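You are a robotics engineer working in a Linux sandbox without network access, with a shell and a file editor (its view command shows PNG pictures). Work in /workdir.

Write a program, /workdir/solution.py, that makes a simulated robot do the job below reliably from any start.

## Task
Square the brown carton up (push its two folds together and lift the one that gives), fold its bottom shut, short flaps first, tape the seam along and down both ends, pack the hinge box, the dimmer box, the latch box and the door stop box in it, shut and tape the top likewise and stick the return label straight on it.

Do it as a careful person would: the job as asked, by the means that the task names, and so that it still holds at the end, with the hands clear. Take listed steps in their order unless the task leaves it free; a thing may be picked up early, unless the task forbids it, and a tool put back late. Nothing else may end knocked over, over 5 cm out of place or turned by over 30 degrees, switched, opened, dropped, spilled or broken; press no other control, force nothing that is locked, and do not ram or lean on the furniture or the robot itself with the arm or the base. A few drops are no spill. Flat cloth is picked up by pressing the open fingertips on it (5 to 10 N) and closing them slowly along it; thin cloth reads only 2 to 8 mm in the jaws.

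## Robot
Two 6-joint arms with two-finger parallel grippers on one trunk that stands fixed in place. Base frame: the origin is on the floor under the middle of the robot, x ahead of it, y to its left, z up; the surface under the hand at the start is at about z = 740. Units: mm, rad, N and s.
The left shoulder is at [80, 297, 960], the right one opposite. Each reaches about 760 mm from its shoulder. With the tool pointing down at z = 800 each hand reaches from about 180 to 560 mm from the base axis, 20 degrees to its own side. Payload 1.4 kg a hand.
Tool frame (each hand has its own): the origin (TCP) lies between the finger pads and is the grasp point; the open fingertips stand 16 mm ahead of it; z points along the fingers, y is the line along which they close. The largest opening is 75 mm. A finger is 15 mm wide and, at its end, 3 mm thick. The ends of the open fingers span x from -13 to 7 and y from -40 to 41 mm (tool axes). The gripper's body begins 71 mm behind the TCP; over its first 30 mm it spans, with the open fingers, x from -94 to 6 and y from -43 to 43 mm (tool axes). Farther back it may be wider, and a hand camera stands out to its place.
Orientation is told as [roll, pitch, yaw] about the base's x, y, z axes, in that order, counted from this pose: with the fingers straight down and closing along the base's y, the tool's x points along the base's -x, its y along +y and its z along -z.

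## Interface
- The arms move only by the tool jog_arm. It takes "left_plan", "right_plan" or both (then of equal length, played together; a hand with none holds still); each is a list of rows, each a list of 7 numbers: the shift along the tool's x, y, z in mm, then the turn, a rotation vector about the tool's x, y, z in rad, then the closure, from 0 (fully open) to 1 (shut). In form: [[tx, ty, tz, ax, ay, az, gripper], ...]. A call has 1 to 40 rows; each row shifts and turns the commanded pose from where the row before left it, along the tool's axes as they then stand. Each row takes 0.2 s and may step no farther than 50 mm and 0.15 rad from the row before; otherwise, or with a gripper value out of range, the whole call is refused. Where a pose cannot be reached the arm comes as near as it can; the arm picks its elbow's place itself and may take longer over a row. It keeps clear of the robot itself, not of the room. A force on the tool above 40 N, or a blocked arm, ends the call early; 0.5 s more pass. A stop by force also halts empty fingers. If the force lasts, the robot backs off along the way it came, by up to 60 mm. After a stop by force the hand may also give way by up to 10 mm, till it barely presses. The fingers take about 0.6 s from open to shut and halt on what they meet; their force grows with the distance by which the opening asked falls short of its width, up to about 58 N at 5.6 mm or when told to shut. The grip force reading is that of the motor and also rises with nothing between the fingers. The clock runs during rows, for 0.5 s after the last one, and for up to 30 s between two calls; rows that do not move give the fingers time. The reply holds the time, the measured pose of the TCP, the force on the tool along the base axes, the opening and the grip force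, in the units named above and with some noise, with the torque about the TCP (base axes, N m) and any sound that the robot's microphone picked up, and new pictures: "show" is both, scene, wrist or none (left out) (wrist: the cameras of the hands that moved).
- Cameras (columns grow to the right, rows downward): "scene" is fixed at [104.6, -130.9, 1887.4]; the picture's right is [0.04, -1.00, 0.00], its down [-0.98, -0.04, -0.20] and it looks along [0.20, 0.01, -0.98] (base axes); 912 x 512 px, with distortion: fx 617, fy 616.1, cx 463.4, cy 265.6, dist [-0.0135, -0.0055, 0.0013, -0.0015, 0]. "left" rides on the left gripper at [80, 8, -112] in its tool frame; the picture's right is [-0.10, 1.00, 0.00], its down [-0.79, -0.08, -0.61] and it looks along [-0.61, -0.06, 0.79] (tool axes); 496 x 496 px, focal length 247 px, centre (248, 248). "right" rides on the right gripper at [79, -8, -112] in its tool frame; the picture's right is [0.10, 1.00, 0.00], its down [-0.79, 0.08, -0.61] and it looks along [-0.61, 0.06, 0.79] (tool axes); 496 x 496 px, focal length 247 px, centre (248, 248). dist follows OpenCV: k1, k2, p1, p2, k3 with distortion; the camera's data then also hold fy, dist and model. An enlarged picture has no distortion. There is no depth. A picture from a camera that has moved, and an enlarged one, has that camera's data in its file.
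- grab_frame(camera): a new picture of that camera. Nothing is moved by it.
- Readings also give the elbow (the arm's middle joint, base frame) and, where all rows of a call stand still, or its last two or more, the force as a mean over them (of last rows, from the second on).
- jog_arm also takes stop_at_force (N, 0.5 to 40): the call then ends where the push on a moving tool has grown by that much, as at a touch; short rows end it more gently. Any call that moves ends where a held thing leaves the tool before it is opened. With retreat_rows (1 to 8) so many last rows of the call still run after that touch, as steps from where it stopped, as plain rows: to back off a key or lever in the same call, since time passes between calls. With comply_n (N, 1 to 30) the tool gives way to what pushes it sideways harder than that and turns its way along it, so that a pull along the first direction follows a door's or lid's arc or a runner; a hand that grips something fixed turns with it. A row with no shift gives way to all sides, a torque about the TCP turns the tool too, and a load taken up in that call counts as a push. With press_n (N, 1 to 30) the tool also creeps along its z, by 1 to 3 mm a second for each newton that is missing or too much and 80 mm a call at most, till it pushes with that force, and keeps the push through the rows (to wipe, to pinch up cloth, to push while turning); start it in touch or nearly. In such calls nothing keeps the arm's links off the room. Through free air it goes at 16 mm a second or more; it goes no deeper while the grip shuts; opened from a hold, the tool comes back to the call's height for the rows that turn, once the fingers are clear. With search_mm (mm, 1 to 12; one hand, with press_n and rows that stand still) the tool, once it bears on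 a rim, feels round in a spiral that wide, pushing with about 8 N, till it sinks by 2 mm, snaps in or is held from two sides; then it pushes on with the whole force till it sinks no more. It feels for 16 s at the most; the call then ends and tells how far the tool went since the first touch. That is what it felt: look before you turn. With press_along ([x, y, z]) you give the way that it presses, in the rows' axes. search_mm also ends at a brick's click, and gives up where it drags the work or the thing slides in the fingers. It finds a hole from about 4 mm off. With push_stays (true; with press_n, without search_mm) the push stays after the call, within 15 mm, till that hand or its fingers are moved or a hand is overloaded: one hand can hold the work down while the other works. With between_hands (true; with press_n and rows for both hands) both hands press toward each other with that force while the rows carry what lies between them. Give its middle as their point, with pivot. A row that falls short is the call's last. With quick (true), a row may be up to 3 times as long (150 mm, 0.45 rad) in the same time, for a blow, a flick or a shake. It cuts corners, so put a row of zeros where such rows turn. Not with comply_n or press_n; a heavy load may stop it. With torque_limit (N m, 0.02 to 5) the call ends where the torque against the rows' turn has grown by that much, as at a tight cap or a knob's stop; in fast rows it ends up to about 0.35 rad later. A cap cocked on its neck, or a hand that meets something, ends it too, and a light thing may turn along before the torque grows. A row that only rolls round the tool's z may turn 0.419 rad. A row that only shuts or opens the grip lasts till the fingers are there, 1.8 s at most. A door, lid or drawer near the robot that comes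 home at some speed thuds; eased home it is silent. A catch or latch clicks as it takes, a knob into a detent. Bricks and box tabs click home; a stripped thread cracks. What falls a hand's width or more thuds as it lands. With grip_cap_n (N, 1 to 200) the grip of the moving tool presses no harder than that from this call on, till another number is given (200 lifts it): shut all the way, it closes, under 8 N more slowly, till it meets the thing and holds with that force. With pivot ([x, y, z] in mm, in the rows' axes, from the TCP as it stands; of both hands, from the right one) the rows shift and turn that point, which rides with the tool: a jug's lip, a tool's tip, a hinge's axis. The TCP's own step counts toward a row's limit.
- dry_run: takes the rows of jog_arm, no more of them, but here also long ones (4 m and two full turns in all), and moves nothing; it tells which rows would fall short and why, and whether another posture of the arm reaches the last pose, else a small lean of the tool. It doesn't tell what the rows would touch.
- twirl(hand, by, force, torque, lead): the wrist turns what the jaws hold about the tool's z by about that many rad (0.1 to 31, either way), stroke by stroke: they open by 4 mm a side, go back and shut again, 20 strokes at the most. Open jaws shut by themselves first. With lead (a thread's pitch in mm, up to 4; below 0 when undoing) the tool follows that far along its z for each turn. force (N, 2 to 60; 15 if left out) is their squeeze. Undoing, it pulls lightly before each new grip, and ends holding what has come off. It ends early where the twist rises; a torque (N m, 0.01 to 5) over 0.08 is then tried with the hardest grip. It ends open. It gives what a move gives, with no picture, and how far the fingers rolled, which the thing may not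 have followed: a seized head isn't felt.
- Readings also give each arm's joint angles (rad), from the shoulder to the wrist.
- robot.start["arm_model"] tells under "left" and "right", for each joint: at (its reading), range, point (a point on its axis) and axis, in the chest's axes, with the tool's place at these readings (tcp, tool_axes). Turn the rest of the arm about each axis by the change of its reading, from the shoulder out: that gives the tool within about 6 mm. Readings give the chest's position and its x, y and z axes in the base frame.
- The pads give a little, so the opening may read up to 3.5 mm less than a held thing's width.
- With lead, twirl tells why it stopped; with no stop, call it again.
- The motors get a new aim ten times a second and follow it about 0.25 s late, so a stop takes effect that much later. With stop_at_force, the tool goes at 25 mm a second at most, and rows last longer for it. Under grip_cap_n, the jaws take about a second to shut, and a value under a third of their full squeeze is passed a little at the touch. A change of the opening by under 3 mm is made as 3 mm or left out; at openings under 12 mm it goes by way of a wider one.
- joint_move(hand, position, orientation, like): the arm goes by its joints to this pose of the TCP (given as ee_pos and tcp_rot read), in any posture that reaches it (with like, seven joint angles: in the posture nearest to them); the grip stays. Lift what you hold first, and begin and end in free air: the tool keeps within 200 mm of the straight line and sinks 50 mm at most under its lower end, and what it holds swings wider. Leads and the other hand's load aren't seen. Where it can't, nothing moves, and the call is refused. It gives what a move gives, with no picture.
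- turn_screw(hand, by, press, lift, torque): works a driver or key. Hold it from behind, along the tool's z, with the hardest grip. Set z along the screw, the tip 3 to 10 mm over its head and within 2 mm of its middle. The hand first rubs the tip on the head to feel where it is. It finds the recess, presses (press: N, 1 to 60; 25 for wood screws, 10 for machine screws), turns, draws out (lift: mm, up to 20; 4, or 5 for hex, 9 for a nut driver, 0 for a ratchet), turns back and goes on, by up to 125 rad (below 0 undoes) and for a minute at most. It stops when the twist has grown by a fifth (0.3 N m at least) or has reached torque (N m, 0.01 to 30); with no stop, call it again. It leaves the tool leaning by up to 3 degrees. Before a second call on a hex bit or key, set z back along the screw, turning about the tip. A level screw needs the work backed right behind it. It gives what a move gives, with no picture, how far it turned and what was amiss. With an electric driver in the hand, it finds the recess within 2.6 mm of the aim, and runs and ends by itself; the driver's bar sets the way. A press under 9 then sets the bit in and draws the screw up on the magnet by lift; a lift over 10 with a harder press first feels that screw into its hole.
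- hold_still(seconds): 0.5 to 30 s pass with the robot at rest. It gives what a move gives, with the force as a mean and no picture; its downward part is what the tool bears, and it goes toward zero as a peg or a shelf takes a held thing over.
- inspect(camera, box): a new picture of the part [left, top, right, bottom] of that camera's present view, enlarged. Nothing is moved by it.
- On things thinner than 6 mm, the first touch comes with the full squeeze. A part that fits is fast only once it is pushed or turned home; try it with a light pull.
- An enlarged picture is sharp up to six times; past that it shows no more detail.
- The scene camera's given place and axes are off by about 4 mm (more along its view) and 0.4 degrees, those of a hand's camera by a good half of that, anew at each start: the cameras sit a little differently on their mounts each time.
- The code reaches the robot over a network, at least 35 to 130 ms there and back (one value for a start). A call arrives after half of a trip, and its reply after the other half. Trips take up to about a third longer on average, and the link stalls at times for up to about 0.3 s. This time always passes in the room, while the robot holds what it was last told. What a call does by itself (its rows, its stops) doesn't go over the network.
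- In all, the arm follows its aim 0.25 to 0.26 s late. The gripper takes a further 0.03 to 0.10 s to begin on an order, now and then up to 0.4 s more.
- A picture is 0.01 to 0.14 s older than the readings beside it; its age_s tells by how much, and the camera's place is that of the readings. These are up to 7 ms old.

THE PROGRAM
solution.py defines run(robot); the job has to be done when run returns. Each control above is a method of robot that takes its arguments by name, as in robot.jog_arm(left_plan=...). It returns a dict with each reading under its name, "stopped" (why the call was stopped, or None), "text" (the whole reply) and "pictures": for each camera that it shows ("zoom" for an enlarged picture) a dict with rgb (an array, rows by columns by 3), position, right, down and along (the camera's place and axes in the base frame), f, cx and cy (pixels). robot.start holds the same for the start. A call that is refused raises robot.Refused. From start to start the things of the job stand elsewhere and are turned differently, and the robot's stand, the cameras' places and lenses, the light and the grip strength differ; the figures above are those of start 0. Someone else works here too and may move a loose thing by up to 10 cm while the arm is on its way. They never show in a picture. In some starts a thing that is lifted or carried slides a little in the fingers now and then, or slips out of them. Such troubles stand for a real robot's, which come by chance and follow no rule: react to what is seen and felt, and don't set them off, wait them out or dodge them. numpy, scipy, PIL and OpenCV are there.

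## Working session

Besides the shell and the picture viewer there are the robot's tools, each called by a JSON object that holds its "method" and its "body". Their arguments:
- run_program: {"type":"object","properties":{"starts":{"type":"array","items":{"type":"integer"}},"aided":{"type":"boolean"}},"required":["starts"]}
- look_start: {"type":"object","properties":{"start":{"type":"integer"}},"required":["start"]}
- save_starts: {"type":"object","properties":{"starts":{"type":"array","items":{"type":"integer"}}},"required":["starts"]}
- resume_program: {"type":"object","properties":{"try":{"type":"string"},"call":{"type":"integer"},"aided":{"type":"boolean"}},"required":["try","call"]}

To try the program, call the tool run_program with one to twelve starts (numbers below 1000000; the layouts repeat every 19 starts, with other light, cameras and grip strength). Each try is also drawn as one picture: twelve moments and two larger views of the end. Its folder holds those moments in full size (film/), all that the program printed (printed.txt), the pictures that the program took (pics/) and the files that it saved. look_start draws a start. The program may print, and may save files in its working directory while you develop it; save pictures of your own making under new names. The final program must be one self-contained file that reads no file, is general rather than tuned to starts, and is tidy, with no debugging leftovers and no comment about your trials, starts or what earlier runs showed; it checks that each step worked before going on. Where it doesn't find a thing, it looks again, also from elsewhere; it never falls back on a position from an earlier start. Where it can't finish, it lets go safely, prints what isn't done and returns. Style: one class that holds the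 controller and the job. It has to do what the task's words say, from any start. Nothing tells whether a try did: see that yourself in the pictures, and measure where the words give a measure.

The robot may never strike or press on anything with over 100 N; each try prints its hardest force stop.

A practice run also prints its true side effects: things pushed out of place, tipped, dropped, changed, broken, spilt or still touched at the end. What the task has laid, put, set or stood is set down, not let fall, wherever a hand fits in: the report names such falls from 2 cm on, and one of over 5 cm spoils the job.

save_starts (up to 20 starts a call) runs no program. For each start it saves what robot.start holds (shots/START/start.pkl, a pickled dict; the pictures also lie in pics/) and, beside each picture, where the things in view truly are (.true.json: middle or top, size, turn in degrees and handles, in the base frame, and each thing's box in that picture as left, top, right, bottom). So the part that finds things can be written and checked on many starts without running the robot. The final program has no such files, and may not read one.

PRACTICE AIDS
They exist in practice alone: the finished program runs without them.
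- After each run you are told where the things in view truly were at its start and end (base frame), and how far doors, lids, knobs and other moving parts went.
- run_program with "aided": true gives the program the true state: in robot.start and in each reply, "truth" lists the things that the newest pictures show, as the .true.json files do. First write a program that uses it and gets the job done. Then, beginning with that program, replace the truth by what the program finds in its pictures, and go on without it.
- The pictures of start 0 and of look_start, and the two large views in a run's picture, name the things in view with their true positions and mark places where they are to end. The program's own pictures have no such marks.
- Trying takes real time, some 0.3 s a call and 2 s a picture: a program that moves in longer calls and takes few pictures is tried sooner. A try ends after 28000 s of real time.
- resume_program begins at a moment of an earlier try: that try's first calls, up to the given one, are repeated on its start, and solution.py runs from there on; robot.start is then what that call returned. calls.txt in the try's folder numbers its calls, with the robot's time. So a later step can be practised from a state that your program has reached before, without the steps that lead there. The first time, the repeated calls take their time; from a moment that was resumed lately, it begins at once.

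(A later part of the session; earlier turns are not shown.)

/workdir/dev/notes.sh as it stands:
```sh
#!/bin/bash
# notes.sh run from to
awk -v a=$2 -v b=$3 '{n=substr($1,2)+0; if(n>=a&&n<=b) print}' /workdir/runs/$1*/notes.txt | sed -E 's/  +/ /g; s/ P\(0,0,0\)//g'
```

{"method": "run_program", "body": {"starts": [9,15,16,17,2,8,3], "aided": true}}

```text
start 9: the program ran to its end; ended at 1225 s after 947 calls; force stops 0; side effects: none; picture: runs/082_start9/film.png
truly, at the start (base frame, mm): brown carton middle [420.0, 145.0, 742.0], turned -73.0 degrees; hinge box middle [354.0, 449.0, 754.0], turned -154.0 degrees; brown carton inside top [378.0, 132.0, 828.0], turned -73.0 degrees; dimmer box middle [634.0, 457.0, 759.0], turned -34.0 degrees; latch box middle [480.0, 370.0, 756.0], turned -67.0 degrees; door stop box middle [673.0, 332.0, 757.0], turned -54.0 degrees; return label middle [523.0, -398.0, 815.0], turned -73.0 degrees; brown carton back bottom flap middle [380.0, -45.0, 752.0], turned to 0.0 degrees (shut 90.0, open 0.0); brown carton right bottom flap middle [393.0, -77.0, 745.0], turned to -0.0 degrees (shut 90.0, open 0.0); brown carton left bottom flap middle [324.0, 153.0, 749.0], turned to 0.0 degrees (shut 90.0, open 0.0); brown carton left wall middle [410.0, 179.0, 749.0], turned to 2.0 degrees (shut 90.0, open 0.0); brown carton front bottom flap middle [330.0, 118.0, 742.0], turned to 0.0 degrees (shut 90.0, open 0.0); brown carton back wall middle [469.0, -18.0, 752.0], turned to 178.0 degrees (shut 90.0, open 0.0); brown carton right wall middle [480.0, -51.0, 745.0], turned to 2.0 degrees (shut 90.0, open 0.0); brown carton left top flap middle [496.0, 205.0, 749.0], turned to 0.0 degrees (shut 90.0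, open 0.0); brown carton front top flap middle [510.0, 172.0, 742.0], turned to 0.0 degrees (shut 90.0, open 0.0)
truly, at the end (base frame, mm): brown carton middle [463.0, 64.0, 792.0], turned 5.0 degrees; door stop box middle [422.0, 8.0, 764.0], turned -177.0 degrees; return label middle [476.0, -64.0, 845.0], turned -85.0 degrees; brown carton left top flap middle [394.0, -29.0, 839.0], turned to 89.9 degrees (shut 90.0, open 0.0); brown carton left wall middle [351.0, -34.0, 792.0], turned to 89.3 degrees (shut 90.0, open 0.0); brown carton back top flap middle [477.0, -65.0, 843.0], turned to 90.2 degrees (shut 90.0, open 0.0); brown carton back wall middle [481.0, -108.0, 792.0], turned to 90.7 degrees (shut 90.0, open 0.0); brown carton front top flap middle [467.0, 21.0, 843.0], turned to 89.9 degrees (shut 90.0, open 0.0); brown carton back bottom flap middle [477.0, -65.0, 742.0], turned to 90.0 degrees (shut 90.0, open 0.0); brown carton right top flap middle [550.0, -15.0, 839.0], turned to 90.0 degrees (shut 90.0, open 0.0); red tape gun middle [513.0, -218.0, 769.0], turned 3.0 degrees; brown carton right wall middle [593.0, -11.0, 792.0], turned to 89.3 degrees (shut 90.0, open 0.0); label feeder middle [547.0, -391.0, 777.0], turned -73.0 degrees
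truly, parts that move: brown carton back bottom flap turns from 90 (shut) to 0 (open) degrees: 0 at the start, -17.1 to 90.3 on the way, 90 at the end; brown carton right bottom flap turns from 90 (shut) to 0 (open) degrees: -0 at the start, -0.1 to 137.2 on the way, 89.7 at the end; brown carton left bottom flap turns from 90 (shut) to 0 (open) degrees: 0 at the start, 0 to 145 on the way, 89.7 at the end; brown carton left wall turns from 90 (shut) to 0 (open) degrees: 2 at the start, 2 to 135 on the way, 89.3 at the end; brown carton front bottom flap turns from 90 (shut) to 0 (open) degrees: 0 at the start, -24.7 to 90.3 on the way, 90 at the end; brown carton back wall turns from 90 (shut) to 0 (open) degrees: 178 at the start, 45 to 178 on the way, 90.7 at the end; brown carton right wall turns from 90 (shut) to 0 (open) degrees: 2 at the start, 2 to 135 on the way, 89.3 at the end; brown carton left top flap turns from 90 (shut) to 0 (open) degrees: 0 at the start, -1.3 to 128 on the way, 89.9 at the end
  gun moved 13.6 #116
  [213] the left hand was held back
While shutting and taping, the left hand was held back.
  !! room right -2.0 call 223
  !! room right -3.0 call 334
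  [337] the right hand was held back
While shutting and taping, the right hand was held back.
  !! room right -2.6 call 352
  [355] the right hand was held back
While shutting and taping, the right hand was held back.
  hinge box moved 8.3 #429
  dimmer box moved 16.2 #503
  door stop box moved 11.5 #539
  search #601 hinge box False sc24 
  hinge box moved 12.5 #604
  [686] the left hand was held back
While shutting and taping, the left hand was held back.
  [712] the left hand was held back
While shutting and taping, the left hand was held back.
  [737] the left hand was held back
While shutting and taping, the left hand was held back.
DONE label #947

start 15: the program ran to its end; ended at 378 s after 270 calls; force stops 0; side effects: none; picture: runs/082_start15/film.png
truly, at the start (base frame, mm): brown carton middle [506.0, 145.0, 742.0], turned -90.0 degrees; hinge box middle [397.0, 365.0, 754.0], turned -91.0 degrees; brown carton inside top [461.0, 145.0, 828.0], turned -90.0 degrees; dimmer box middle [484.0, 365.0, 759.0], turned -92.0 degrees; latch box middle [571.0, 364.0, 756.0], turned -88.0 degrees; door stop box middle [715.0, 397.0, 757.0], turned 93.0 degrees; return label middle [604.0, -381.0, 815.0], turned -90.0 degrees; brown carton back bottom flap middle [411.0, -25.0, 752.0], turned to 0.0 degrees (shut 90.0, open 0.0); brown carton front bottom flap middle [412.0, 145.0, 742.0], turned to 0.0 degrees (shut 90.0, open 0.0); brown carton back wall middle [505.0, -25.0, 752.0], turned to 178.0 degrees (shut 90.0, open 0.0); brown carton left bottom flap middle [416.0, 180.0, 749.0], turned to 0.0 degrees (shut 90.0, open 0.0); brown carton left wall middle [506.0, 180.0, 749.0], turned to 2.0 degrees (shut 90.0, open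 0.0); brown carton back top flap middle [599.0, -26.0, 752.0], turned to 0.0 degrees (shut 90.0, open 0.0); red tape gun middle [523.0, -246.0, 769.0], turned 2.0 degrees; brown carton front top flap middle [600.0, 144.0, 742.0], turned to 0.0 degrees (shut 90.0, open 0.0); brown carton left top flap middle [596.0, 179.0, 749.0], turned to 0.0 degrees (shut 90.0, open 0.0)
truly, at the end (base frame, mm): brown carton middle [447.0, -88.0, 876.0], turned -26.0 degrees; hinge box middle [397.0, 365.0, 754.0], turned -91.0 degrees; brown carton inside top [484.0, -10.0, 921.0], turned -26.0 degrees; dimmer box middle [484.0, 365.0, 759.0], turned -92.0 degrees; latch box middle [571.0, 364.0, 756.0], turned -88.0 degrees; door stop box middle [715.0, 397.0, 757.0], turned 93.0 degrees; return label middle [604.0, -381.0, 815.0], turned -90.0 degrees; brown carton front bottom flap middle [462.0, -57.0, 953.0], turned to 53.3 degrees (shut 90.0, open 0.0); red tape gun middle [423.0, -294.0, 769.0], turned 59.0 degrees; brown carton left bottom flap middle [415.0, 22.0, 924.0], turned to 88.9 degrees (shut 90.0, open 0.0); brown carton left wall middle [377.0, 42.0, 876.0], turned to 87.7 degrees (shut 90.0, open 0.0); brown carton right bottom flap middle [559.0, -44.0, 924.0], turned to 88.7 degrees (shut 90.0, open 0.0); brown carton front top flap middle [447.0, -88.0, 783.0], turned to 0.6 degrees (shut 90.0, open 0.0); brown carton back bottom flap middle [516.0, 41.0, 961.0], turned to 39.3 degrees (shut 90.0, open 0.0); brown carton back wall middle [528.0, 66.0, 876.0], turned to 92.3 degrees (shut 90.0, open 0.0); brown carton right wall middle [597.0, -64.0, 876.0], turned to 87.7 degrees (shut 90.0, open 0.0)
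truly, parts that move: brown carton back bottom flap turns from 90 (shut) to 0 (open) degrees: 0 at the start, -17.6 to 71.2 on the way, 39.3 at the end; brown carton front bottom flap turns from 90 (shut) to 0 (open) degrees: 0 at the start, -24.7 to 90.3 on the way, 53.3 at the end; brown carton back wall turns from 90 (shut) to 0 (open) degrees: 178 at the start, 45 to 178 on the way, 92.3 at the end; brown carton left bottom flap turns from 90 (shut) to 0 (open) degrees: 0 at the start, -0.2 to 142.6 on the way, 88.9 at the end; brown carton left wall turns from 90 (shut) to 0 (open) degrees: 2 at the start, 2 to 135 on the way, 87.7 at the end; brown carton back top flap turns from 90 (shut) to 0 (open) degrees: 0 at the start, -1.7 to 2.2 on the way, 0.9 at the end; brown carton front top flap turns from 90 (shut) to 0 (open) degrees: 0 at the start, 0 to 4.3 on the way, 0.6 at the end; brown carton left top flap turns from 90 (shut) to 0 (open) degrees: 0 at the start, 0 to 0 on the way, -0 at the end
  [217] the left hand was held back
While shutting and taping, the left hand was held back.
  !! room right -3.2 call 226
  [242] the left hand was held back
While shutting and taping, the left hand was held back.
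  !! room right -12.7 call 251
While shutting and taping, out of reach.
  [262] a flap was missed
While shutting and taping, a flap was missed.
FAILED in taped0 #270 Failed('shutting and taping did not succeed') [('repeat', 1256)]

start 16: the program ran to its end; ended at 377 s after 268 calls; force stops 0; side effects: none; picture: runs/082_start16/film.png
truly, at the start (base frame, mm): hinge box middle [262.0, 372.0, 754.0], turned -76.0 degrees; brown carton inside top [374.0, 134.0, 828.0], turned -84.0 degrees; dimmer box middle [367.0, 340.0, 759.0], turned -88.0 degrees; latch box middle [456.0, 361.0, 756.0], turned -104.0 degrees; door stop box middle [537.0, 331.0, 757.0], turned 77.0 degrees; return label middle [325.0, -447.0, 815.0], turned -115.0 degrees; brown carton back bottom flap middle [342.0, -40.0, 752.0], turned to 0.0 degrees (shut 90.0, open 0.0); brown carton right bottom flap middle [350.0, -75.0, 745.0], turned to -0.0 degrees (shut 90.0, open 0.0); brown carton back wall middle [435.0, -31.0, 752.0], turned to 178.0 degrees (shut 90.0, open 0.0); brown carton front bottom flap middle [325.0, 129.0, 742.0], turned to 0.0 degrees (shut 90.0, open 0.0); brown carton right wall middle [439.0, -66.0, 745.0], turned to 2.0 degrees (shut 90.0, open 0.0); brown carton left bottom flap middle [325.0, 164.0, 749.0], turned to 0.0 degrees (shut 90.0, open 0.0); brown carton left wall middle [415.0, 173.0, 749.0], turned to 2.0 degrees (shut 90.0, open 0.0); brown carton back top flap middle [529.0, -22.0, 752.0], turned to 0.0 degrees (shut 90.0, open 0.0); brown carton right top flap middle [529.0, -57.0, 745.0], turned to -0.0 degrees (shut 90.0, open 0.0); red tape gun middle [405.0, -279.0, 769.0], turned -11.0 degrees
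truly, at the end (base frame, mm): brown carton middle [424.0, -74.0, 876.0], turned -29.0 degrees; hinge box middle [262.0, 372.0, 754.0], turned -76.0 degrees; brown carton inside top [466.0, 2.0, 921.0], turned -29.0 degrees; dimmer box middle [367.0, 340.0, 759.0], turned -88.0 degrees; latch box middle [456.0, 361.0, 756.0], turned -104.0 degrees; door stop box middle [537.0, 331.0, 757.0], turned 77.0 degrees; return label middle [325.0, -447.0, 815.0], turned -115.0 degrees; brown carton left bottom flap middle [398.0, 38.0, 924.0], turned to 88.4 degrees (shut 90.0, open 0.0); brown carton left wall middle [361.0, 60.0, 876.0], turned to 88.7 degrees (shut 90.0, open 0.0); brown carton back bottom flap middle [498.0, 52.0, 960.0], turned to 40.2 degrees (shut 90.0, open 0.0); brown carton front bottom flap middle [441.0, -44.0, 953.0], turned to 53.2 degrees (shut 90.0, open 0.0); brown carton back wall middle [511.0, 76.0, 876.0], turned to 91.3 degrees (shut 90.0, open 0.0); brown carton left top flap middle [361.0, 60.0, 787.0], turned to -0.0 degrees (shut 90.0, open 0.0); label feeder middle [348.0, -458.0, 777.0], turned -115.0 degrees; brown carton front top flap middle [425.0, -74.0, 783.0], turned to 0.6 degrees (shut 90.0, open 0.0); red tape gun middle [501.0, -337.0, 769.0], turned 81.0 degrees
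truly, parts that move: brown carton back bottom flap turns from 90 (shut) to 0 (open) degrees: 0 at the start, -16.8 to 73 on the way, 40.2 at the end; brown carton right bottom flap turns from 90 (shut) to 0 (open) degrees: -0 at the start, -0.2 to 131.7 on the way, 87.9 at the end; brown carton back wall turns from 90 (shut) to 0 (open) degrees: 178 at the start, 45 to 178 on the way, 91.3 at the end; brown carton front bottom flap turns from 90 (shut) to 0 (open) degrees: 0 at the start, -24.8 to 90.3 on the way, 53.2 at the end; brown carton right wall turns from 90 (shut) to 0 (open) degrees: 2 at the start, 2 to 135 on the way, 88.7 at the end; brown carton left bottom flap turns from 90 (shut) to 0 (open) degrees: 0 at the start, 0 to 145.1 on the way, 88.4 at the end; brown carton left wall turns from 90 (shut) to 0 (open) degrees: 2 at the start, 2 to 135 on the way, 88.7 at the end; brown carton back top flap turns from 90 (shut) to 0 (open) degrees: 0 at the start, 0 to 1.2 on the way, 1.2 at the end
  [215] the left hand was held back
While shutting and taping, the left hand was held back.
  !! room right -4.9 call 224
  !! room right -1.2 call 226
  [240] the left hand was held back
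While shutting and taping, the left hand was held back.
  !! room right -11.1 call 249
While shutting and taping, out of reach.
  [260] a flap was missed
While shutting and taping, a flap was missed.
FAILED in taped0 #268 Failed('shutting and taping did not succeed') [('repeat', 1256)]

start 17: the program ran to its end; ended at 393 s after 270 calls; force stops 0; side effects: none; picture: runs/082_start17/film.png
truly, at the start (base frame, mm): brown carton middle [451.0, 72.0, 742.0], turned -82.0 degrees; hinge box middle [363.0, 297.0, 754.0], turned 87.0 degrees; brown carton inside top [407.0, 65.0, 828.0], turned -82.0 degrees; dimmer box middle [371.0, 443.0, 759.0], turned 97.0 degrees; latch box middle [559.0, 368.0, 756.0], turned 10.0 degrees; door stop box middle [737.0, 332.0, 757.0], turned -80.0 degrees; return label middle [535.0, -480.0, 815.0], turned -90.0 degrees; brown carton back bottom flap middle [382.0, -110.0, 752.0], turned to 0.0 degrees (shut 90.0, open 0.0); brown carton right bottom flap middle [391.0, -144.0, 745.0], turned to -0.0 degrees (shut 90.0, open 0.0); brown carton front bottom flap middle [358.0, 58.0, 742.0], turned to 0.0 degrees (shut 90.0, open 0.0); brown carton left bottom flap middle [357.0, 94.0, 749.0], turned to 0.0 degrees (shut 90.0, open 0.0); brown carton back wall middle [475.0, -96.0, 752.0], turned to 178.0 degrees (shut 90.0, open 0.0); brown carton left wall middle [446.0, 106.0, 749.0], turned to 2.0 degrees (shut 90.0, open 0.0); red tape gun middle [432.0, -290.0, 769.0], turned 4.0 degrees; brown carton left top flap middle [535.0, 119.0, 749.0], turned to 0.0 degrees (shut 90.0, open 0.0); brown carton back top flap middle [568.0, -83.0, 752.0], turned to 0.0 degrees (shut 90.0, open 0.0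)
truly, at the end (base frame, mm): brown carton middle [405.0, -99.0, 876.0], turned -29.0 degrees; hinge box middle [363.0, 297.0, 754.0], turned 87.0 degrees; brown carton inside top [448.0, -23.0, 921.0], turned -29.0 degrees; dimmer box middle [371.0, 443.0, 759.0], turned 97.0 degrees; latch box middle [559.0, 368.0, 756.0], turned 10.0 degrees; door stop box middle [737.0, 332.0, 757.0], turned -80.0 degrees; return label middle [535.0, -480.0, 815.0], turned -90.0 degrees; red tape gun middle [320.0, -333.0, 769.0], turned 39.0 degrees; brown carton left bottom flap middle [380.0, 13.0, 924.0], turned to 88.6 degrees (shut 90.0, open 0.0); brown carton left wall middle [343.0, 35.0, 876.0], turned to 88.5 degrees (shut 90.0, open 0.0); brown carton back bottom flap middle [479.0, 26.0, 959.0], turned to 41.9 degrees (shut 90.0, open 0.0); brown carton front bottom flap middle [422.0, -69.0, 953.0], turned to 53.2 degrees (shut 90.0, open 0.0); brown carton back wall middle [493.0, 51.0, 876.0], turned to 91.5 degrees (shut 90.0, open 0.0); brown carton front top flap middle [406.0, -99.0, 783.0], turned to 0.6 degrees (shut 90.0, open 0.0); brown carton left top flap middle [343.0, 35.0, 787.0], turned to 0.0 degrees (shut 90.0, open 0.0); brown carton right bottom flap middle [519.0, -62.0, 925.0], turned to 88.1 degrees (shut 90.0, open 0.0)
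truly, parts that move: brown carton back bottom flap turns from 90 (shut) to 0 (open) degrees: 0 at the start, -17.7 to 75.8 on the way, 41.9 at the end; brown carton right bottom flap turns from 90 (shut) to 0 (open) degrees: -0 at the start, -0.4 to 134.1 on the way, 88.1 at the end; brown carton front bottom flap turns from 90 (shut) to 0 (open) degrees: 0 at the start, -23.5 to 90.3 on the way, 53.2 at the end; brown carton left bottom flap turns from 90 (shut) to 0 (open) degrees: 0 at the start, 0 to 141.3 on the way, 88.6 at the end; brown carton back wall turns from 90 (shut) to 0 (open) degrees: 178 at the start, 45 to 178 on the way, 91.5 at the end; brown carton left wall turns from 90 (shut) to 0 (open) degrees: 2 at the start, 2 to 135 on the way, 88.5 at the end; brown carton left top flap turns from 90 (shut) to 0 (open) degrees: 0 at the start, 0 to 0 on the way, 0 at the end; brown carton back top flap turns from 90 (shut) to 0 (open) degrees: 0 at the start, -0.6 to 1.8 on the way, 0.6 at the end
  gun moved 10.2 #120
  [217] the left hand was held back
While shutting and taping, the left hand was held back.
  !! room right -6.2 call 226
  !! room right -2.0 call 228
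  [242] the left hand was held back
While shutting and taping, the left hand was held back.
  !! room right -10.0 call 251
While shutting and taping, out of reach.
  [262] a flap was missed
While shutting and taping, a flap was missed.
FAILED in taped0 #270 Failed('shutting and taping did not succeed') [('repeat', 1256)]

start 2: the program ran to its end; ended at 378 s after 265 calls; force stops 0; side effects: none; picture: runs/082_start2/film.png
truly, at the start (base frame, mm): hinge box middle [350.0, 395.0, 754.0], turned 94.0 degrees; brown carton inside top [479.0, 269.0, 828.0], turned -93.0 degrees; dimmer box middle [431.0, 543.0, 759.0], turned 0.0 degrees; latch box middle [686.0, 470.0, 756.0], turned -144.0 degrees; door stop box middle [557.0, 471.0, 757.0], turned -9.0 degrees; return label middle [524.0, -342.0, 815.0], turned -77.0 degrees; brown carton left bottom flap middle [436.0, 307.0, 749.0], turned to 0.0 degrees (shut 90.0, open 0.0); brown carton right bottom flap middle [424.0, 67.0, 745.0], turned to -0.0 degrees (shut 90.0, open 0.0); brown carton back bottom flap middle [421.0, 102.0, 752.0], turned to 0.0 degrees (shut 90.0, open 0.0); brown carton front bottom flap middle [430.0, 272.0, 742.0], turned to 0.0 degrees (shut 90.0, open 0.0); brown carton left wall middle [526.0, 302.0, 749.0], turned to 2.0 degrees (shut 90.0, open 0.0); brown carton right wall middle [513.0, 62.0, 745.0], turned to 2.0 degrees (shut 90.0, open 0.0); brown carton back wall middle [515.0, 97.0, 752.0], turned to 178.0 degrees (shut 90.0, open 0.0); red tape gun middle [519.0, -145.0, 769.0], turned 7.0 degrees; brown carton left top flap middle [615.0, 297.0, 749.0], turned to 0.0 degrees (shut 90.0, open 0.0); brown carton right top flap middle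 [603.0, 58.0, 745.0], turned to -0.0 degrees (shut 90.0, open 0.0)
truly, at the end (base frame, mm): brown carton middle [442.0, 3.0, 876.0], turned -21.0 degrees; hinge box middle [350.0, 395.0, 754.0], turned 94.0 degrees; brown carton inside top [473.0, 84.0, 921.0], turned -21.0 degrees; dimmer box middle [431.0, 543.0, 759.0], turned 0.0 degrees; latch box middle [686.0, 470.0, 756.0], turned -144.0 degrees; door stop box middle [557.0, 471.0, 757.0], turned -9.0 degrees; return label middle [524.0, -342.0, 815.0], turned -77.0 degrees; brown carton left bottom flap middle [402.0, 112.0, 924.0], turned to 88.4 degrees (shut 90.0, open 0.0); brown carton back bottom flap middle [499.0, 139.0, 961.0], turned to 38.5 degrees (shut 90.0, open 0.0); brown carton left wall middle [362.0, 128.0, 876.0], turned to 88.7 degrees (shut 90.0, open 0.0); brown carton back wall middle [509.0, 164.0, 876.0], turned to 91.3 degrees (shut 90.0, open 0.0); brown carton front bottom flap middle [454.0, 35.0, 953.0], turned to 53.0 degrees (shut 90.0, open 0.0); red tape gun middle [421.0, -254.0, 769.0], turned 59.0 degrees; brown carton left top flap middle [362.0, 128.0, 787.0], turned to 0.0 degrees (shut 90.0, open 0.0); brown carton right bottom flap middle [549.0, 55.0, 925.0], turned to 87.8 degrees (shut 90.0, open 0.0); brown carton back top flap middle [508.0, 163.0, 783.0], turned to 1.2 degrees (shut 90.0, open 0.0)
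truly, parts that move: brown carton left bottom flap turns from 90 (shut) to 0 (open) degrees: 0 at the start, -0.1 to 142.6 on the way, 88.4 at the end; brown carton right bottom flap turns from 90 (shut) to 0 (open) degrees: -0 at the start, -1.1 to 121.5 on the way, 87.8 at the end; brown carton back bottom flap turns from 90 (shut) to 0 (open) degrees: 0 at the start, -17.4 to 71.7 on the way, 38.5 at the end; brown carton front bottom flap turns from 90 (shut) to 0 (open) degrees: 0 at the start, -32.1 to 90.3 on the way, 53 at the end; brown carton left wall turns from 90 (shut) to 0 (open) degrees: 2 at the start, 2 to 135 on the way, 88.7 at the end; brown carton right wall turns from 90 (shut) to 0 (open) degrees: 2 at the start, 2 to 135 on the way, 88.7 at the end; brown carton back wall turns from 90 (shut) to 0 (open) degrees: 178 at the start, 45 to 178 on the way, 91.3 at the end; brown carton left top flap turns from 90 (shut) to 0 (open) degrees: 0 at the start, 0 to 0 on the way, 0 at the end
  gun moved 8.3 #120
  [179] the right hand was held back
While shutting and taping, the right hand was held back.
  [237] the left hand was held back
While shutting and taping, the left hand was held back.
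!! right the near flap [32, -62, 0] -8 (0.0s)
While shutting and taping, no room for the near flap.
  [257] a flap was missed
While shutting and taping, a flap was missed.
FAILED in taped0 #265 Failed('shutting and taping did not succeed') [('repeat', 1256)]

start 8: the program ran to its end; ended at 938 s after 714 calls; force stops 0; side effects: none; picture: runs/082_start8/film.png
truly, at the start (base frame, mm): brown carton middle [353.0, 120.0, 742.0], turned -89.0 degrees; hinge box middle [352.0, 436.0, 754.0], turned -103.0 degrees; brown carton inside top [308.0, 119.0, 828.0], turned -89.0 degrees; dimmer box middle [543.0, 418.0, 759.0], turned -9.0 degrees; latch box middle [405.0, 316.0, 756.0], turned 115.0 degrees; door stop box middle [550.0, 297.0, 757.0], turned -1.0 degrees; return label middle [464.0, -403.0, 815.0], turned -89.0 degrees; brown carton back bottom flap middle [262.0, -52.0, 752.0], turned to 0.0 degrees (shut 90.0, open 0.0); brown carton back wall middle [356.0, -50.0, 752.0], turned to 178.0 degrees (shut 90.0, open 0.0); brown carton front bottom flap middle [259.0, 118.0, 742.0], turned to 0.0 degrees (shut 90.0, open 0.0); brown carton left bottom flap middle [262.0, 153.0, 749.0], turned to 0.0 degrees (shut 90.0, open 0.0); brown carton back top flap middle [450.0, -48.0, 752.0], turned to 0.0 degrees (shut 90.0, open 0.0); brown carton left wall middle [352.0, 155.0, 749.0], turned to 2.0 degrees (shut 90.0, open 0.0); brown carton front top flap middle [447.0, 122.0, 742.0], turned to 0.0 degrees (shut 90.0, open 0.0); brown carton left top flap middle [442.0, 157.0, 749.0], turned to 0.0 degrees (shut 90.0, open 0.0); red tape gun middle [379.0, -271.0, 769.0], turned 3.0 degrees
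truly, at the end (base frame, mm): brown carton middle [495.0, 51.0, 792.0], turned -34.0 degrees; hinge box middle [471.0, -76.0, 761.0], turned 146.0 degrees; brown carton inside top [447.0, -20.0, 748.0], turned -34.0 degrees; dimmer box middle [378.0, -25.0, 766.0], turned 145.0 degrees; latch box middle [510.0, -19.0, 763.0], turned 145.0 degrees; door stop box middle [426.0, 32.0, 764.0], turned 146.0 degrees; return label middle [464.0, -403.0, 815.0], turned -89.0 degrees; brown carton back top flap middle [419.0, -65.0, 869.0], turned to 52.5 degrees (shut 90.0, open 0.0); red tape gun middle [326.0, -335.0, 769.0], turned 40.0 degrees; brown carton front top flap middle [482.0, 31.0, 879.0], turned to 34.5 degrees (shut 90.0, open 0.0); brown carton left top flap middle [383.0, 24.0, 841.0], turned to 86.9 degrees (shut 90.0, open 0.0); brown carton back wall middle [400.0, -94.0, 792.0], turned to 90.8 degrees (shut 90.0, open 0.0); brown carton left wall middle [347.0, 47.0, 792.0], turned to 89.2 degrees (shut 90.0, open 0.0); brown carton right top flap middle [512.0, -66.0, 841.0], turned to 88.0 degrees (shut 90.0, open 0.0); label feeder middle [490.0, -403.0, 777.0], turned -89.0 degrees; brown carton right wall middle [548.0, -90.0, 792.0], turned to 89.2 degrees (shut 90.0, open 0.0)
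truly, parts that move: brown carton back bottom flap turns from 90 (shut) to 0 (open) degrees: 0 at the start, -19.1 to 90.3 on the way, 90 at the end; brown carton back wall turns from 90 (shut) to 0 (open) degrees: 178 at the start, 45 to 178 on the way, 90.8 at the end; brown carton front bottom flap turns from 90 (shut) to 0 (open) degrees: 0 at the start, -22.1 to 90.3 on the way, 90 at the end; brown carton left bottom flap turns from 90 (shut) to 0 (open) degrees: 0 at the start, -0.6 to 140.9 on the way, 89.7 at the end; brown carton back top flap turns from 90 (shut) to 0 (open) degrees: 0 at the start, -16.6 to 90.3 on the way, 52.5 at the end; brown carton left wall turns from 90 (shut) to 0 (open) degrees: 2 at the start, 2 to 119 on the way, 89.2 at the end; brown carton front top flap turns from 90 (shut) to 0 (open) degrees: 0 at the start, -17.8 to 63 on the way, 34.5 at the end; brown carton left top flap turns from 90 (shut) to 0 (open) degrees: 0 at the start, -1.3 to 126.4 on the way, 86.9 at the end
  search #424 hinge box False sc25 
  search #455 hinge box False sc27 
  search #546 hinge box False sc35 
  [629] the left hand was held back
While shutting and taping, the left hand was held back.
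  [656] the left hand was held back
While shutting and taping, the left hand was held back.
  [681] the left hand was held back
While shutting and taping, the left hand was held back.
  [706] the left hand was held back
While shutting and taping, the left hand was held back.
FAILED in taped1 #714 Failed('shutting and taping did not succeed') [('repeat', 1256)]

start 3: the program ran to its end; ended at 565 s after 405 calls; force stops 0; side effects: none; picture: runs/082_start3/film.png
truly, at the start (base frame, mm): brown carton middle [454.0, 94.0, 742.0], turned -91.0 degrees; hinge box middle [422.0, 362.0, 754.0], turned 162.0 degrees; brown carton inside top [410.0, 95.0, 828.0], turned -91.0 degrees; dimmer box middle [612.0, 295.0, 759.0], turned -5.0 degrees; latch box middle [541.0, 393.0, 756.0], turned 92.0 degrees; door stop box middle [653.0, 150.0, 757.0], turned -8.0 degrees; return label middle [547.0, -432.0, 815.0], turned -91.0 degrees; brown carton back bottom flap middle [358.0, -74.0, 752.0], turned to 0.0 degrees (shut 90.0, open 0.0); brown carton front bottom flap middle [360.0, 96.0, 742.0], turned to 0.0 degrees (shut 90.0, open 0.0); brown carton left bottom flap middle [365.0, 131.0, 749.0], turned to 0.0 degrees (shut 90.0, open 0.0); brown carton back wall middle [452.0, -75.0, 752.0], turned to 178.0 degrees (shut 90.0, open 0.0); brown carton left wall middle [455.0, 130.0, 749.0], turned to 2.0 degrees (shut 90.0, open 0.0); brown carton back top flap middle [545.0, -77.0, 752.0], turned to 0.0 degrees (shut 90.0, open 0.0); brown carton front top flap middle [548.0, 93.0, 742.0], turned to 0.0 degrees (shut 90.0, open 0.0); brown carton left top flap middle [545.0, 128.0, 749.0], turned to 0.0 degrees (shut 90.0, open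 0.0); red tape gun middle [467.0, -297.0, 769.0], turned 1.0 degrees
truly, at the end (base frame, mm): brown carton middle [411.0, -86.0, 876.0], turned -30.0 degrees; hinge box middle [422.0, 362.0, 754.0], turned 162.0 degrees; brown carton inside top [455.0, -11.0, 921.0], turned -30.0 degrees; dimmer box middle [612.0, 295.0, 759.0], turned -5.0 degrees; latch box middle [541.0, 393.0, 756.0], turned 92.0 degrees; door stop box middle [653.0, 150.0, 757.0], turned -8.0 degrees; return label middle [547.0, -432.0, 815.0], turned -91.0 degrees; brown carton left wall middle [352.0, 49.0, 876.0], turned to 87.8 degrees (shut 90.0, open 0.0); brown carton left bottom flap middle [389.0, 26.0, 923.0], turned to 89.7 degrees (shut 90.0, open 0.0); brown carton right wall middle [563.0, -74.0, 876.0], turned to 87.8 degrees (shut 90.0, open 0.0); brown carton right bottom flap middle [526.0, -51.0, 923.0], turned to 89.7 degrees (shut 90.0, open 0.0); brown carton back bottom flap middle [482.0, 24.0, 928.0], turned to 89.4 degrees (shut 90.0, open 0.0); brown carton front bottom flap middle [433.0, -49.0, 927.0], turned to 90.0 degrees (shut 90.0, open 0.0); brown carton back wall middle [504.0, 61.0, 876.0], turned to 92.2 degrees (shut 90.0, open 0.0); brown carton left top flap middle [352.0, 49.0, 787.0], turned to -0.0 degrees (shut 90.0, open 0.0); red tape gun middle [355.0, -339.0, 769.0], turned 49.0 degrees
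truly, parts that move: brown carton back bottom flap turns from 90 (shut) to 0 (open) degrees: 0 at the start, -15.8 to 89.4 on the way, 89.4 at the end; brown carton front bottom flap turns from 90 (shut) to 0 (open) degrees: 0 at the start, -25.2 to 90.3 on the way, 90 at the end; brown carton left bottom flap turns from 90 (shut) to 0 (open) degrees: 0 at the start, -0.3 to 141.2 on the way, 89.7 at the end; brown carton back wall turns from 90 (shut) to 0 (open) degrees: 178 at the start, 45 to 178 on the way, 92.2 at the end; brown carton left wall turns from 90 (shut) to 0 (open) degrees: 2 at the start, 2 to 102.6 on the way, 87.8 at the end; brown carton back top flap turns from 90 (shut) to 0 (open) degrees: 0 at the start, -1.2 to 3.3 on the way, 1.6 at the end; brown carton front top flap turns from 90 (shut) to 0 (open) degrees: 0 at the start, -2.1 to 3.1 on the way, -0.4 at the end; brown carton left top flap turns from 90 (shut) to 0 (open) degrees: 0 at the start, 0 to 0 on the way, -0 at the end
  [249] the left hand was held back
While shutting and taping, the left hand was held back.
  !! room right -7.5 call 258
  !! room right -3.3 call 260
  [343] the tape gun was held back
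While shutting and taping, the tape gun was held back.
  !! room right -4.1 call 371
  !! room right -0.7 call 372
  [374] the right hand was held back
While shutting and taping, the right hand was held back.
  !! room right -4.7 call 389
  !! room right -1.2 call 390
  [392] the right hand was held back
While shutting and taping, the right hand was held back.
FAILED in taped0 #405 Failed('shutting and taping did not succeed') [('repeat', 1256)]
```

```bash
cd /workdir && wc -l src/* && cat src/45_folding.py
```

```text
   184 src/00_geometry.py
   182 src/05_space.py
   169 src/07_vision.py
   189 src/10_motion.py
   146 src/12_planning.py
   131 src/20_calibration.py
   159 src/22_seeing.py
    96 src/25_handling.py
    56 src/28_layout.py
   127 src/30_squaring.py
    79 src/40_turning.py
   171 src/45_folding.py
   133 src/50_taping.py
   129 src/60_packing.py
   113 src/70_label.py
    75 src/80_job.py
     4 src/90_run.py
  2143 total

    # ---- flaps

    NEAR_STYLES = [(cant, y, lean) for cants in ((18, 25), (32,)) for y, lean in ((-5, 20), (-20, 15), (-35, 10), (-62, 0), (-35, 20), (-70, 10))
                   for cant in cants]

    @staticmethod
    def astride(hand, wall, lean, cant=0.0):
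        """Tool axes that point down a wall and close across it, the wrist leaning toward the shoulder."""
        along = wall.R[:, 1] * np.sign(wall.R[:, 1] @ (wall.p - vec(60, 300 * SIDE[hand], 0)))
        return rot(wall.R[:, 1] * np.radians(cant)) @ pointing(heading(along), 90 - lean)

    def pinch(self, *hands):
        self.move(**{h: self.aim(h) for h in hands}, grip=1.0, rest=3, grip_cap_n=200)
        self.need(min(self.width(h) for h in hands) > 1.0, "a flap was missed")

    def let_go(self, hand, opening=40, rise=50):
        self.jaws(hand, opening, rest=1)
        self.go(hand, [self.raised(hand, rise / 2), self.raised(hand, rise)], speed=100)

    def take_ends(self, spot, hands=HANDS):
        """Pinch the short flaps and set the carton square on a spot."""
        stages, grasps = [self.carton] + [self.carton.moved(self.carton.spot.toward(spot, t), 90) for t in np.linspace(0.125, 1, 8)], {}
        for hand in hands:
            def way(lean, k=HANDS.index(hand)):
                poses = [Pose(c.flap(k)(0, SIDE[hand] * 27, 74), self.astride(hand, c.wall(k)[0], lean)) for c in stages]
                return [poses[0] + (0, 0, 40)] + poses

            grasps[hand] = way(*self.choose(hand, way, product((20, 28, 36, 44, 12, 52)), self.blocks("carton", *self.packed()), 55,
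                                            enough=6, least=-4, what="taking a short flap"))
        self.approach_carton(**{h: (grasps[h][0], 55) for h in hands})
        self.move(**{h: grasps[h][1] for h in hands}, speed=70)
        self.pinch(*hands)
        self.move(**{h: grasps[h][2:] for h in hands}, speed=60, spin=20, rest=1)
        self.put_carton(stages[-1])
        self.point = {h: vec(0, 0, 16) for h in HANDS}

    def tuck(self, hand, k):
        """Push a short flap in, far enough past shut to make up for its springing back. The other hand holds the carton."""
        wall, other = self.carton.wall(k)[0], OTHER[hand]
        hold = self.aim(other).ahead(0)

        def pose(lean, angle):
            radius, opening = np.interp(angle, (100, 134), (60, 36)), min(4 + angle, 36)
            flap = self.carton.flap(k, 1, angle)
            point = flap(0, SIDE[hand] * 27, radius)
            goal = tip_at(point - wall.R[:, 0] * opening / 2, self.astride(hand, wall, lean))
            return goal.pushing(-flap.R[:, 0] * min(240, 15 * angle) / radius, point)

        lean, = self.choose(hand, lambda lean: [pose(lean, a) for a in (30, 85, 134)], product((10, 18, 26, 32)),
                            self.blocks("carton", *self.packed()) + self.carton.blocks()[6:8], 36, self.balls(other), enough=5, least=-8, what="a short flap")
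        angles = [a for a in (5, 12, 20, 30, 42, 55, 70, 85, 100, 112, 122) if a > self.carton.upper[k]]
        if angles[0] > 30:
            self.travel(hand, pose(lean, angles[0]).ahead(0) + 50 * UP, 36)
        for angle in angles + ([127, 128] if self.packed() else [130, 134]):
            goal = pose(lean, angle)
            self.firm(**{hand: goal, other: hold.pushing(-goal.push[:3] * (1, 1, 0) - 5 * UP)}, free={other: UP},
                      grip={hand: 1 - min(4 + angle, 36) / 75})
            self.note("push", angle)
            self.on_track(hand, within=24)
            self.carton.upper[k] = max(0, angle - 52)
        self.ease()
        self.move(**{hand: [pose(lean, 112), pose(lean, 85).ahead(0)], other: hold}, speed=90)
        self.let_go(hand, 36, 100)
        self.carton.upper[k] = 78

    def keel(self, cant):
        """The shut right fingers with their long back edge level on both short flaps."""
        R = self.carton.pose.R @ rz(90) @ rx(cant) @ pointing(0, 50, 180)
        return Pose(self.carton.pose(-22, 52, Carton.SHORT + 1) - R @ vec(-8, 0, 16), R)

    def on_side(self, k, y, R, angle, opening=0.0, push=0.0, slant=0.0):
        """The outer pad's end on a long flap, pushing down on it at a slant toward the seam."""
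        side = 1 - 2 * (k % 2)
        point = self.carton.flap(k, 1, angle)(min(opening, 2), side * y, 66)
        outward = R[:, 1] * np.sign(side * R[:, 1] @ self.carton.pose.R[:, 0])
        force = self.carton.pose.R @ ry(side * slant) @ UP * -push
        return tip_at(point - outward * opening / 2, R).pushing(force, point)

    def on_far(self, lean, angle, tilt, *push):
        return self.on_side(2, 94, self.carton.pose.R @ ry(-tilt) @ pointing(-90, 90 - lean), angle, *push)

    def on_near(self, cant, y, lean, angle, *push):
        return self.on_side(3, y, self.carton.pose.R @ ry(-cant) @ pointing(90, 90 - lean, 180), angle, *push)

    def fold_in(self):
        """Fold the short flaps in and the far flap half over them, and turn the carton onto the spot for taping.
        The hands stay on the long flaps."""
        upright = [hand for hand, angle in zip(HANDS, self.carton.upper) if angle < 30]
        if upright:
            self.take_ends(self.fold_spot, upright)
        if self.carton.upper[0] < 75:
            self.tuck("left", 0)
        around, far, near = self.blocks("carton", *self.packed()), self.on_far, self.on_near

        def turned(pose, t=1.0, spot=self.tape_spot):
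            turn = self.carton.spot.toward(spot, t) @ self.carton.spot.inv()
            return Pose(turn(pose.p), turn.R @ pose.R, np.r_[turn.R @ pose.push[:3], turn.R @ pose.push[3:]])

        def turn_to(spot, *hands):
            self.move(**{h: [turned(self.aim(h), t, spot) for t in np.linspace(0.125, 1, 8)] for h in hands}, speed=50, spin=15, rest=1)
            self.put_carton(self.carton.moved(spot))

        lean, = self.choose("left", lambda lean: [far(lean, -10, -10), far(lean, 42, 42), turned(far(lean, 42, 42))],
                            product((42, 36, 30, 24)), around, 20, enough=6, what="the far flap")
        self.travel("left", far(lean, self.carton.upper[2], 0) + 45 * UP, 56)
        self.go("left", [far(lean, self.carton.upper[2], 0), far(lean, 0, 0)], speed=70)
        self.pinch("left")
        if not upright:
            turn_to(self.fold_spot, "left")
        carton = self.carton
        self.go("left", far(lean, -10, -10), speed=60)  # leant out, so that the short flap doesn't rub on it
        if carton.upper[1] < 75:
            self.tuck("right", 1)
        keel = self.keel(*self.choose("right", lambda cant: [self.keel(cant) + up * UP for up in (100, 0)], product((0, -8, -14)),
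                                      around + carton.blocks()[6:8], 0, enough=4, least=-8, what="the short flaps"))
        self.travel("right", keel + 100 * UP, 0)
        self.point["right"] = keel.inv()(carton.pose(-22, 0, Carton.SHORT))
        for up, force in ((15, 0), (2, 2), (0, 3), (0, 3)):
            self.firm(right=(keel + up * UP).pushing(-force * UP, keel(self.point["right"])), cap=5)
            self.note("keel")
        self.go("left", [far(lean, angle, angle, 0, 6, 8) for angle in range(0, 43, 6)], speed=60, spin=25)
        self.note("far")
        self.on_track("left")
        self.ease()
        self.go("right", [keel + 15 * UP, keel + 95 * UP])
        carton.upper[2], self.point["right"] = 42, vec(0, 0, 16)
        option = self.choose("right", lambda *o: [near(25, *o[1:], 0).ahead(-40), near(*o, 0)] + [turned(near(*o, a, 36)) for a in (0, 35, 90)],
                             self.NEAR_STYLES, around, 40, self.balls("left", turned(far(lean, 90, -10)), 36), enough=7, least=-6,
                             what="the near flap")
        self.travel("right", near(25, *option[1:], 0).ahead(-40), 50)
        self.go("right", [near(*option, 0), near(*option, -option[0])], speed=70)
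        self.pinch("right")
        turn_to(self.tape_spot, *HANDS)
        self.note("turned")

    def press_shut(self):
        """Press the long flaps down, the near one first. The left hand stays on both."""
        carton, around, far, near = self.carton, self.blocks("carton", *self.packed()), self.on_far, self.on_near
        begin, pinched = np.minimum(carton.upper, 50), self.grip["right"] == 1
        lean, = self.choose("left", lambda lean: [far(lean, 42, 42), far(lean, 90, -5)], product((42, 36, 30, 24)), around, 20, enough=6,
                            what="the far flap")
        left = np.vstack([self.balls("left", far(lean, *stage), stage[2]) for stage in ((42, 42, 0), (90, 0, 46))])
        styles = sorted(self.NEAR_STYLES, key=lambda o: pinched * near(*o, -o[0]).off(self.aim("right"), 100))
        option = self.choose("right", lambda *o: [near(*o, a, 36) for a in (begin[3], 35, 90)], styles, around, 40, left, enough=2, least=-8,
                             what="the near flap")
        hold = self.aim("left") if pinched else far(lean, begin[2], min(begin[2], 36), 30)
        if not pinched:
            self.travel_both(left=(hold + 50 * UP, 30), right=(near(25, *option[1:], begin[3], 22) + 40 * UP, 36))
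        self.move(left=hold, right=near(*option, begin[3], 0 if pinched else 22) + 6 * UP, grip={"right": 1 - 36 / 75}, speed=70, rest=1)
        for angle in (a for a in (0, 8, 16, 26, 36, 46, 56, 68, 80, 90, 90) if a >= begin[3]):
            goal = near(*option, angle, 36, min(8, 3 + angle / 8), 0.8 * (90 - angle))
            self.firm(right=goal, left=hold.pushing(-goal.push[:3] * (0.8, 0.8, 0) * pinched, carton.pose(85, 30, Carton.LONG)))
            self.note("near", angle)
            self.on_track("right", within=22)
            carton.upper[3] = angle
        self.ease()
        self.move(left=hold, right=near(*option, 90, 36, 13))
        hold = self.resting("right").pushing(-13 * UP, carton.pose(-21, option[1], Carton.LONG))
        for angle in (a for a in (10, 20, 32, 42, 46, 52, 60, 70, 80, 90, 90) if a >= begin[2]):
            opening = max(np.interp(angle, (42, 46, 60, 80), (0, 20, 36, 46)), 0 if pinched else 30)
            goal = far(lean, angle, np.interp(angle, (0, 42, 46, 80, 90), (0, 42, 42, 2, -3)), opening, 7, 0.6 * (90 - angle))
            self.firm(left=goal, right=hold.pushing(-goal.push[:3] * (0.7, 0.7, 0)), grip={"left": 1 - opening / 75}, free={"right": UP})
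            self.note("far", angle)
            self.on_track("left", within=22)
            carton.upper[2] = angle
        self.ease()
        self.move(left=far(lean, 90, 0, 46).pushing(-18 * UP, carton.pose(0, 94, 52)), right=hold.pushing(7 * UP))
        self.go("right", [hold.ahead(0), self.raised("right", 50)], speed=80)
        self.note("pin")
        carton.upper[:2] = 90
```

```bash
cd /workdir && dev/notes.sh 082_start16 195 218; ls runs/082_start16 | head -30
```

```text
#196 near 0 |l e(-1,-4,-2) P(-2,-3,-6) w3 |r e(0,0,-1) P(2,2,-1) w36
#197 near 8 |l e(-1,-3,-2) P(-2,-3,-6) w3 |r e(0,-4,0) P(2,3,-2) w36
#198 near 16 |l e(-1,-1,-2) P(-2,-3,-5) w3 |r e(0,-4,1) P(2,4,-3) w36
#199 near 26 |l e(-1,0,-2) P(-3,-3,-5) w3 |r e(1,-5,3) P(3,6,-5) w36
#200 near 36 |l e(-1,0,-2) P(-3,-3,-5) w3 |r e(8,3,-2) P(3,7,-7) w36
#201 near 46 |l e(-1,0,-2) P(-2,-3,-5) w3 |r e(8,4,-5) P(2,5,-7) w36
#202 near 56 |l e(-1,0,-2) P(-2,-2,-5) w3 |r e(6,2,-2) P(0,4,-7) w36
#203 near 68 |l e(-1,0,-2) P(-1,-1,-5) w3 |r e(5,1,-3) P(-1,2,-7) w35
#204 near 80 |l e(-1,1,-1) P(0,-1,-4) w3 |r e(2,-1,-6) P(-2,1,-7) w35
#205 near 90 |l e(-1,2,-1) P(1,0,-4) w3 |r e(2,-2,3) P(-3,0,-6) w35
#206 near 90 |l e(-1,2,-1) P(1,0,-4) w3 |r e(1,-2,3) P(-3,0,-7) w35
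#208 far 42 |l e(-2,-1,-3) P(-2,-3,-6) w3 |r e(1,0,0) P(1,2,-13) w35
#209 far 46 |l e(-2,-1,-4) P(-1,-3,-6) w20 |r e(1,0,0) P(1,2,-13) w35
#210 far 52 |l e(-1,0,-3) P(-1,-2,-6) w28 |r e(1,0,0) P(1,2,-13) w35
#211 far 60 |l e(1,3,0) P(-1,-2,-6) w36 |r e(1,0,0) P(1,1,-13) w35
#212 far 70 |l e(2,5,1) P(-1,-1,-6) w42 |r e(1,0,0) P(0,1,-13) w35
#213 far 80 |l e(9,7,10) P(0,-1,-6) w46 |r e(1,-1,0) P(0,0,-13) w34
#214 far 90 |l e(19,5,19) P(0,-2,-8) w46 |r e(-1,-2,0) P(0,0,-13) w34
#214 TROUBLE the left hand was held back |l e(19,5,19) P(0,-2,-8) w46 |r e(-1,-2,0) P(0,0,-13) w34 Bbf=69 fbf=90 lbf=90 lw=89 rbf=90 (417,-86,876) -31.0
calls.txt
ck_c026.pk
ck_c031.pk
ck_c057.pk
ck_c062.pk
ck_c091.pk
ck_c119.pk
ck_c123.pk
ck_c134.pk
ck_c140.pk
ck_c220.pk
ck_c245.pk
ck_c253.pk
ck_c265.pk
ck_cal.pk
ck_found.pk
ck_g105.pk
ck_sq.pk
ck_stand.pk
film
film.png
k.txt
log.txt
n023.png
n094.png
n137.png
n193.png
n214.png
n239.png
n259.png
```

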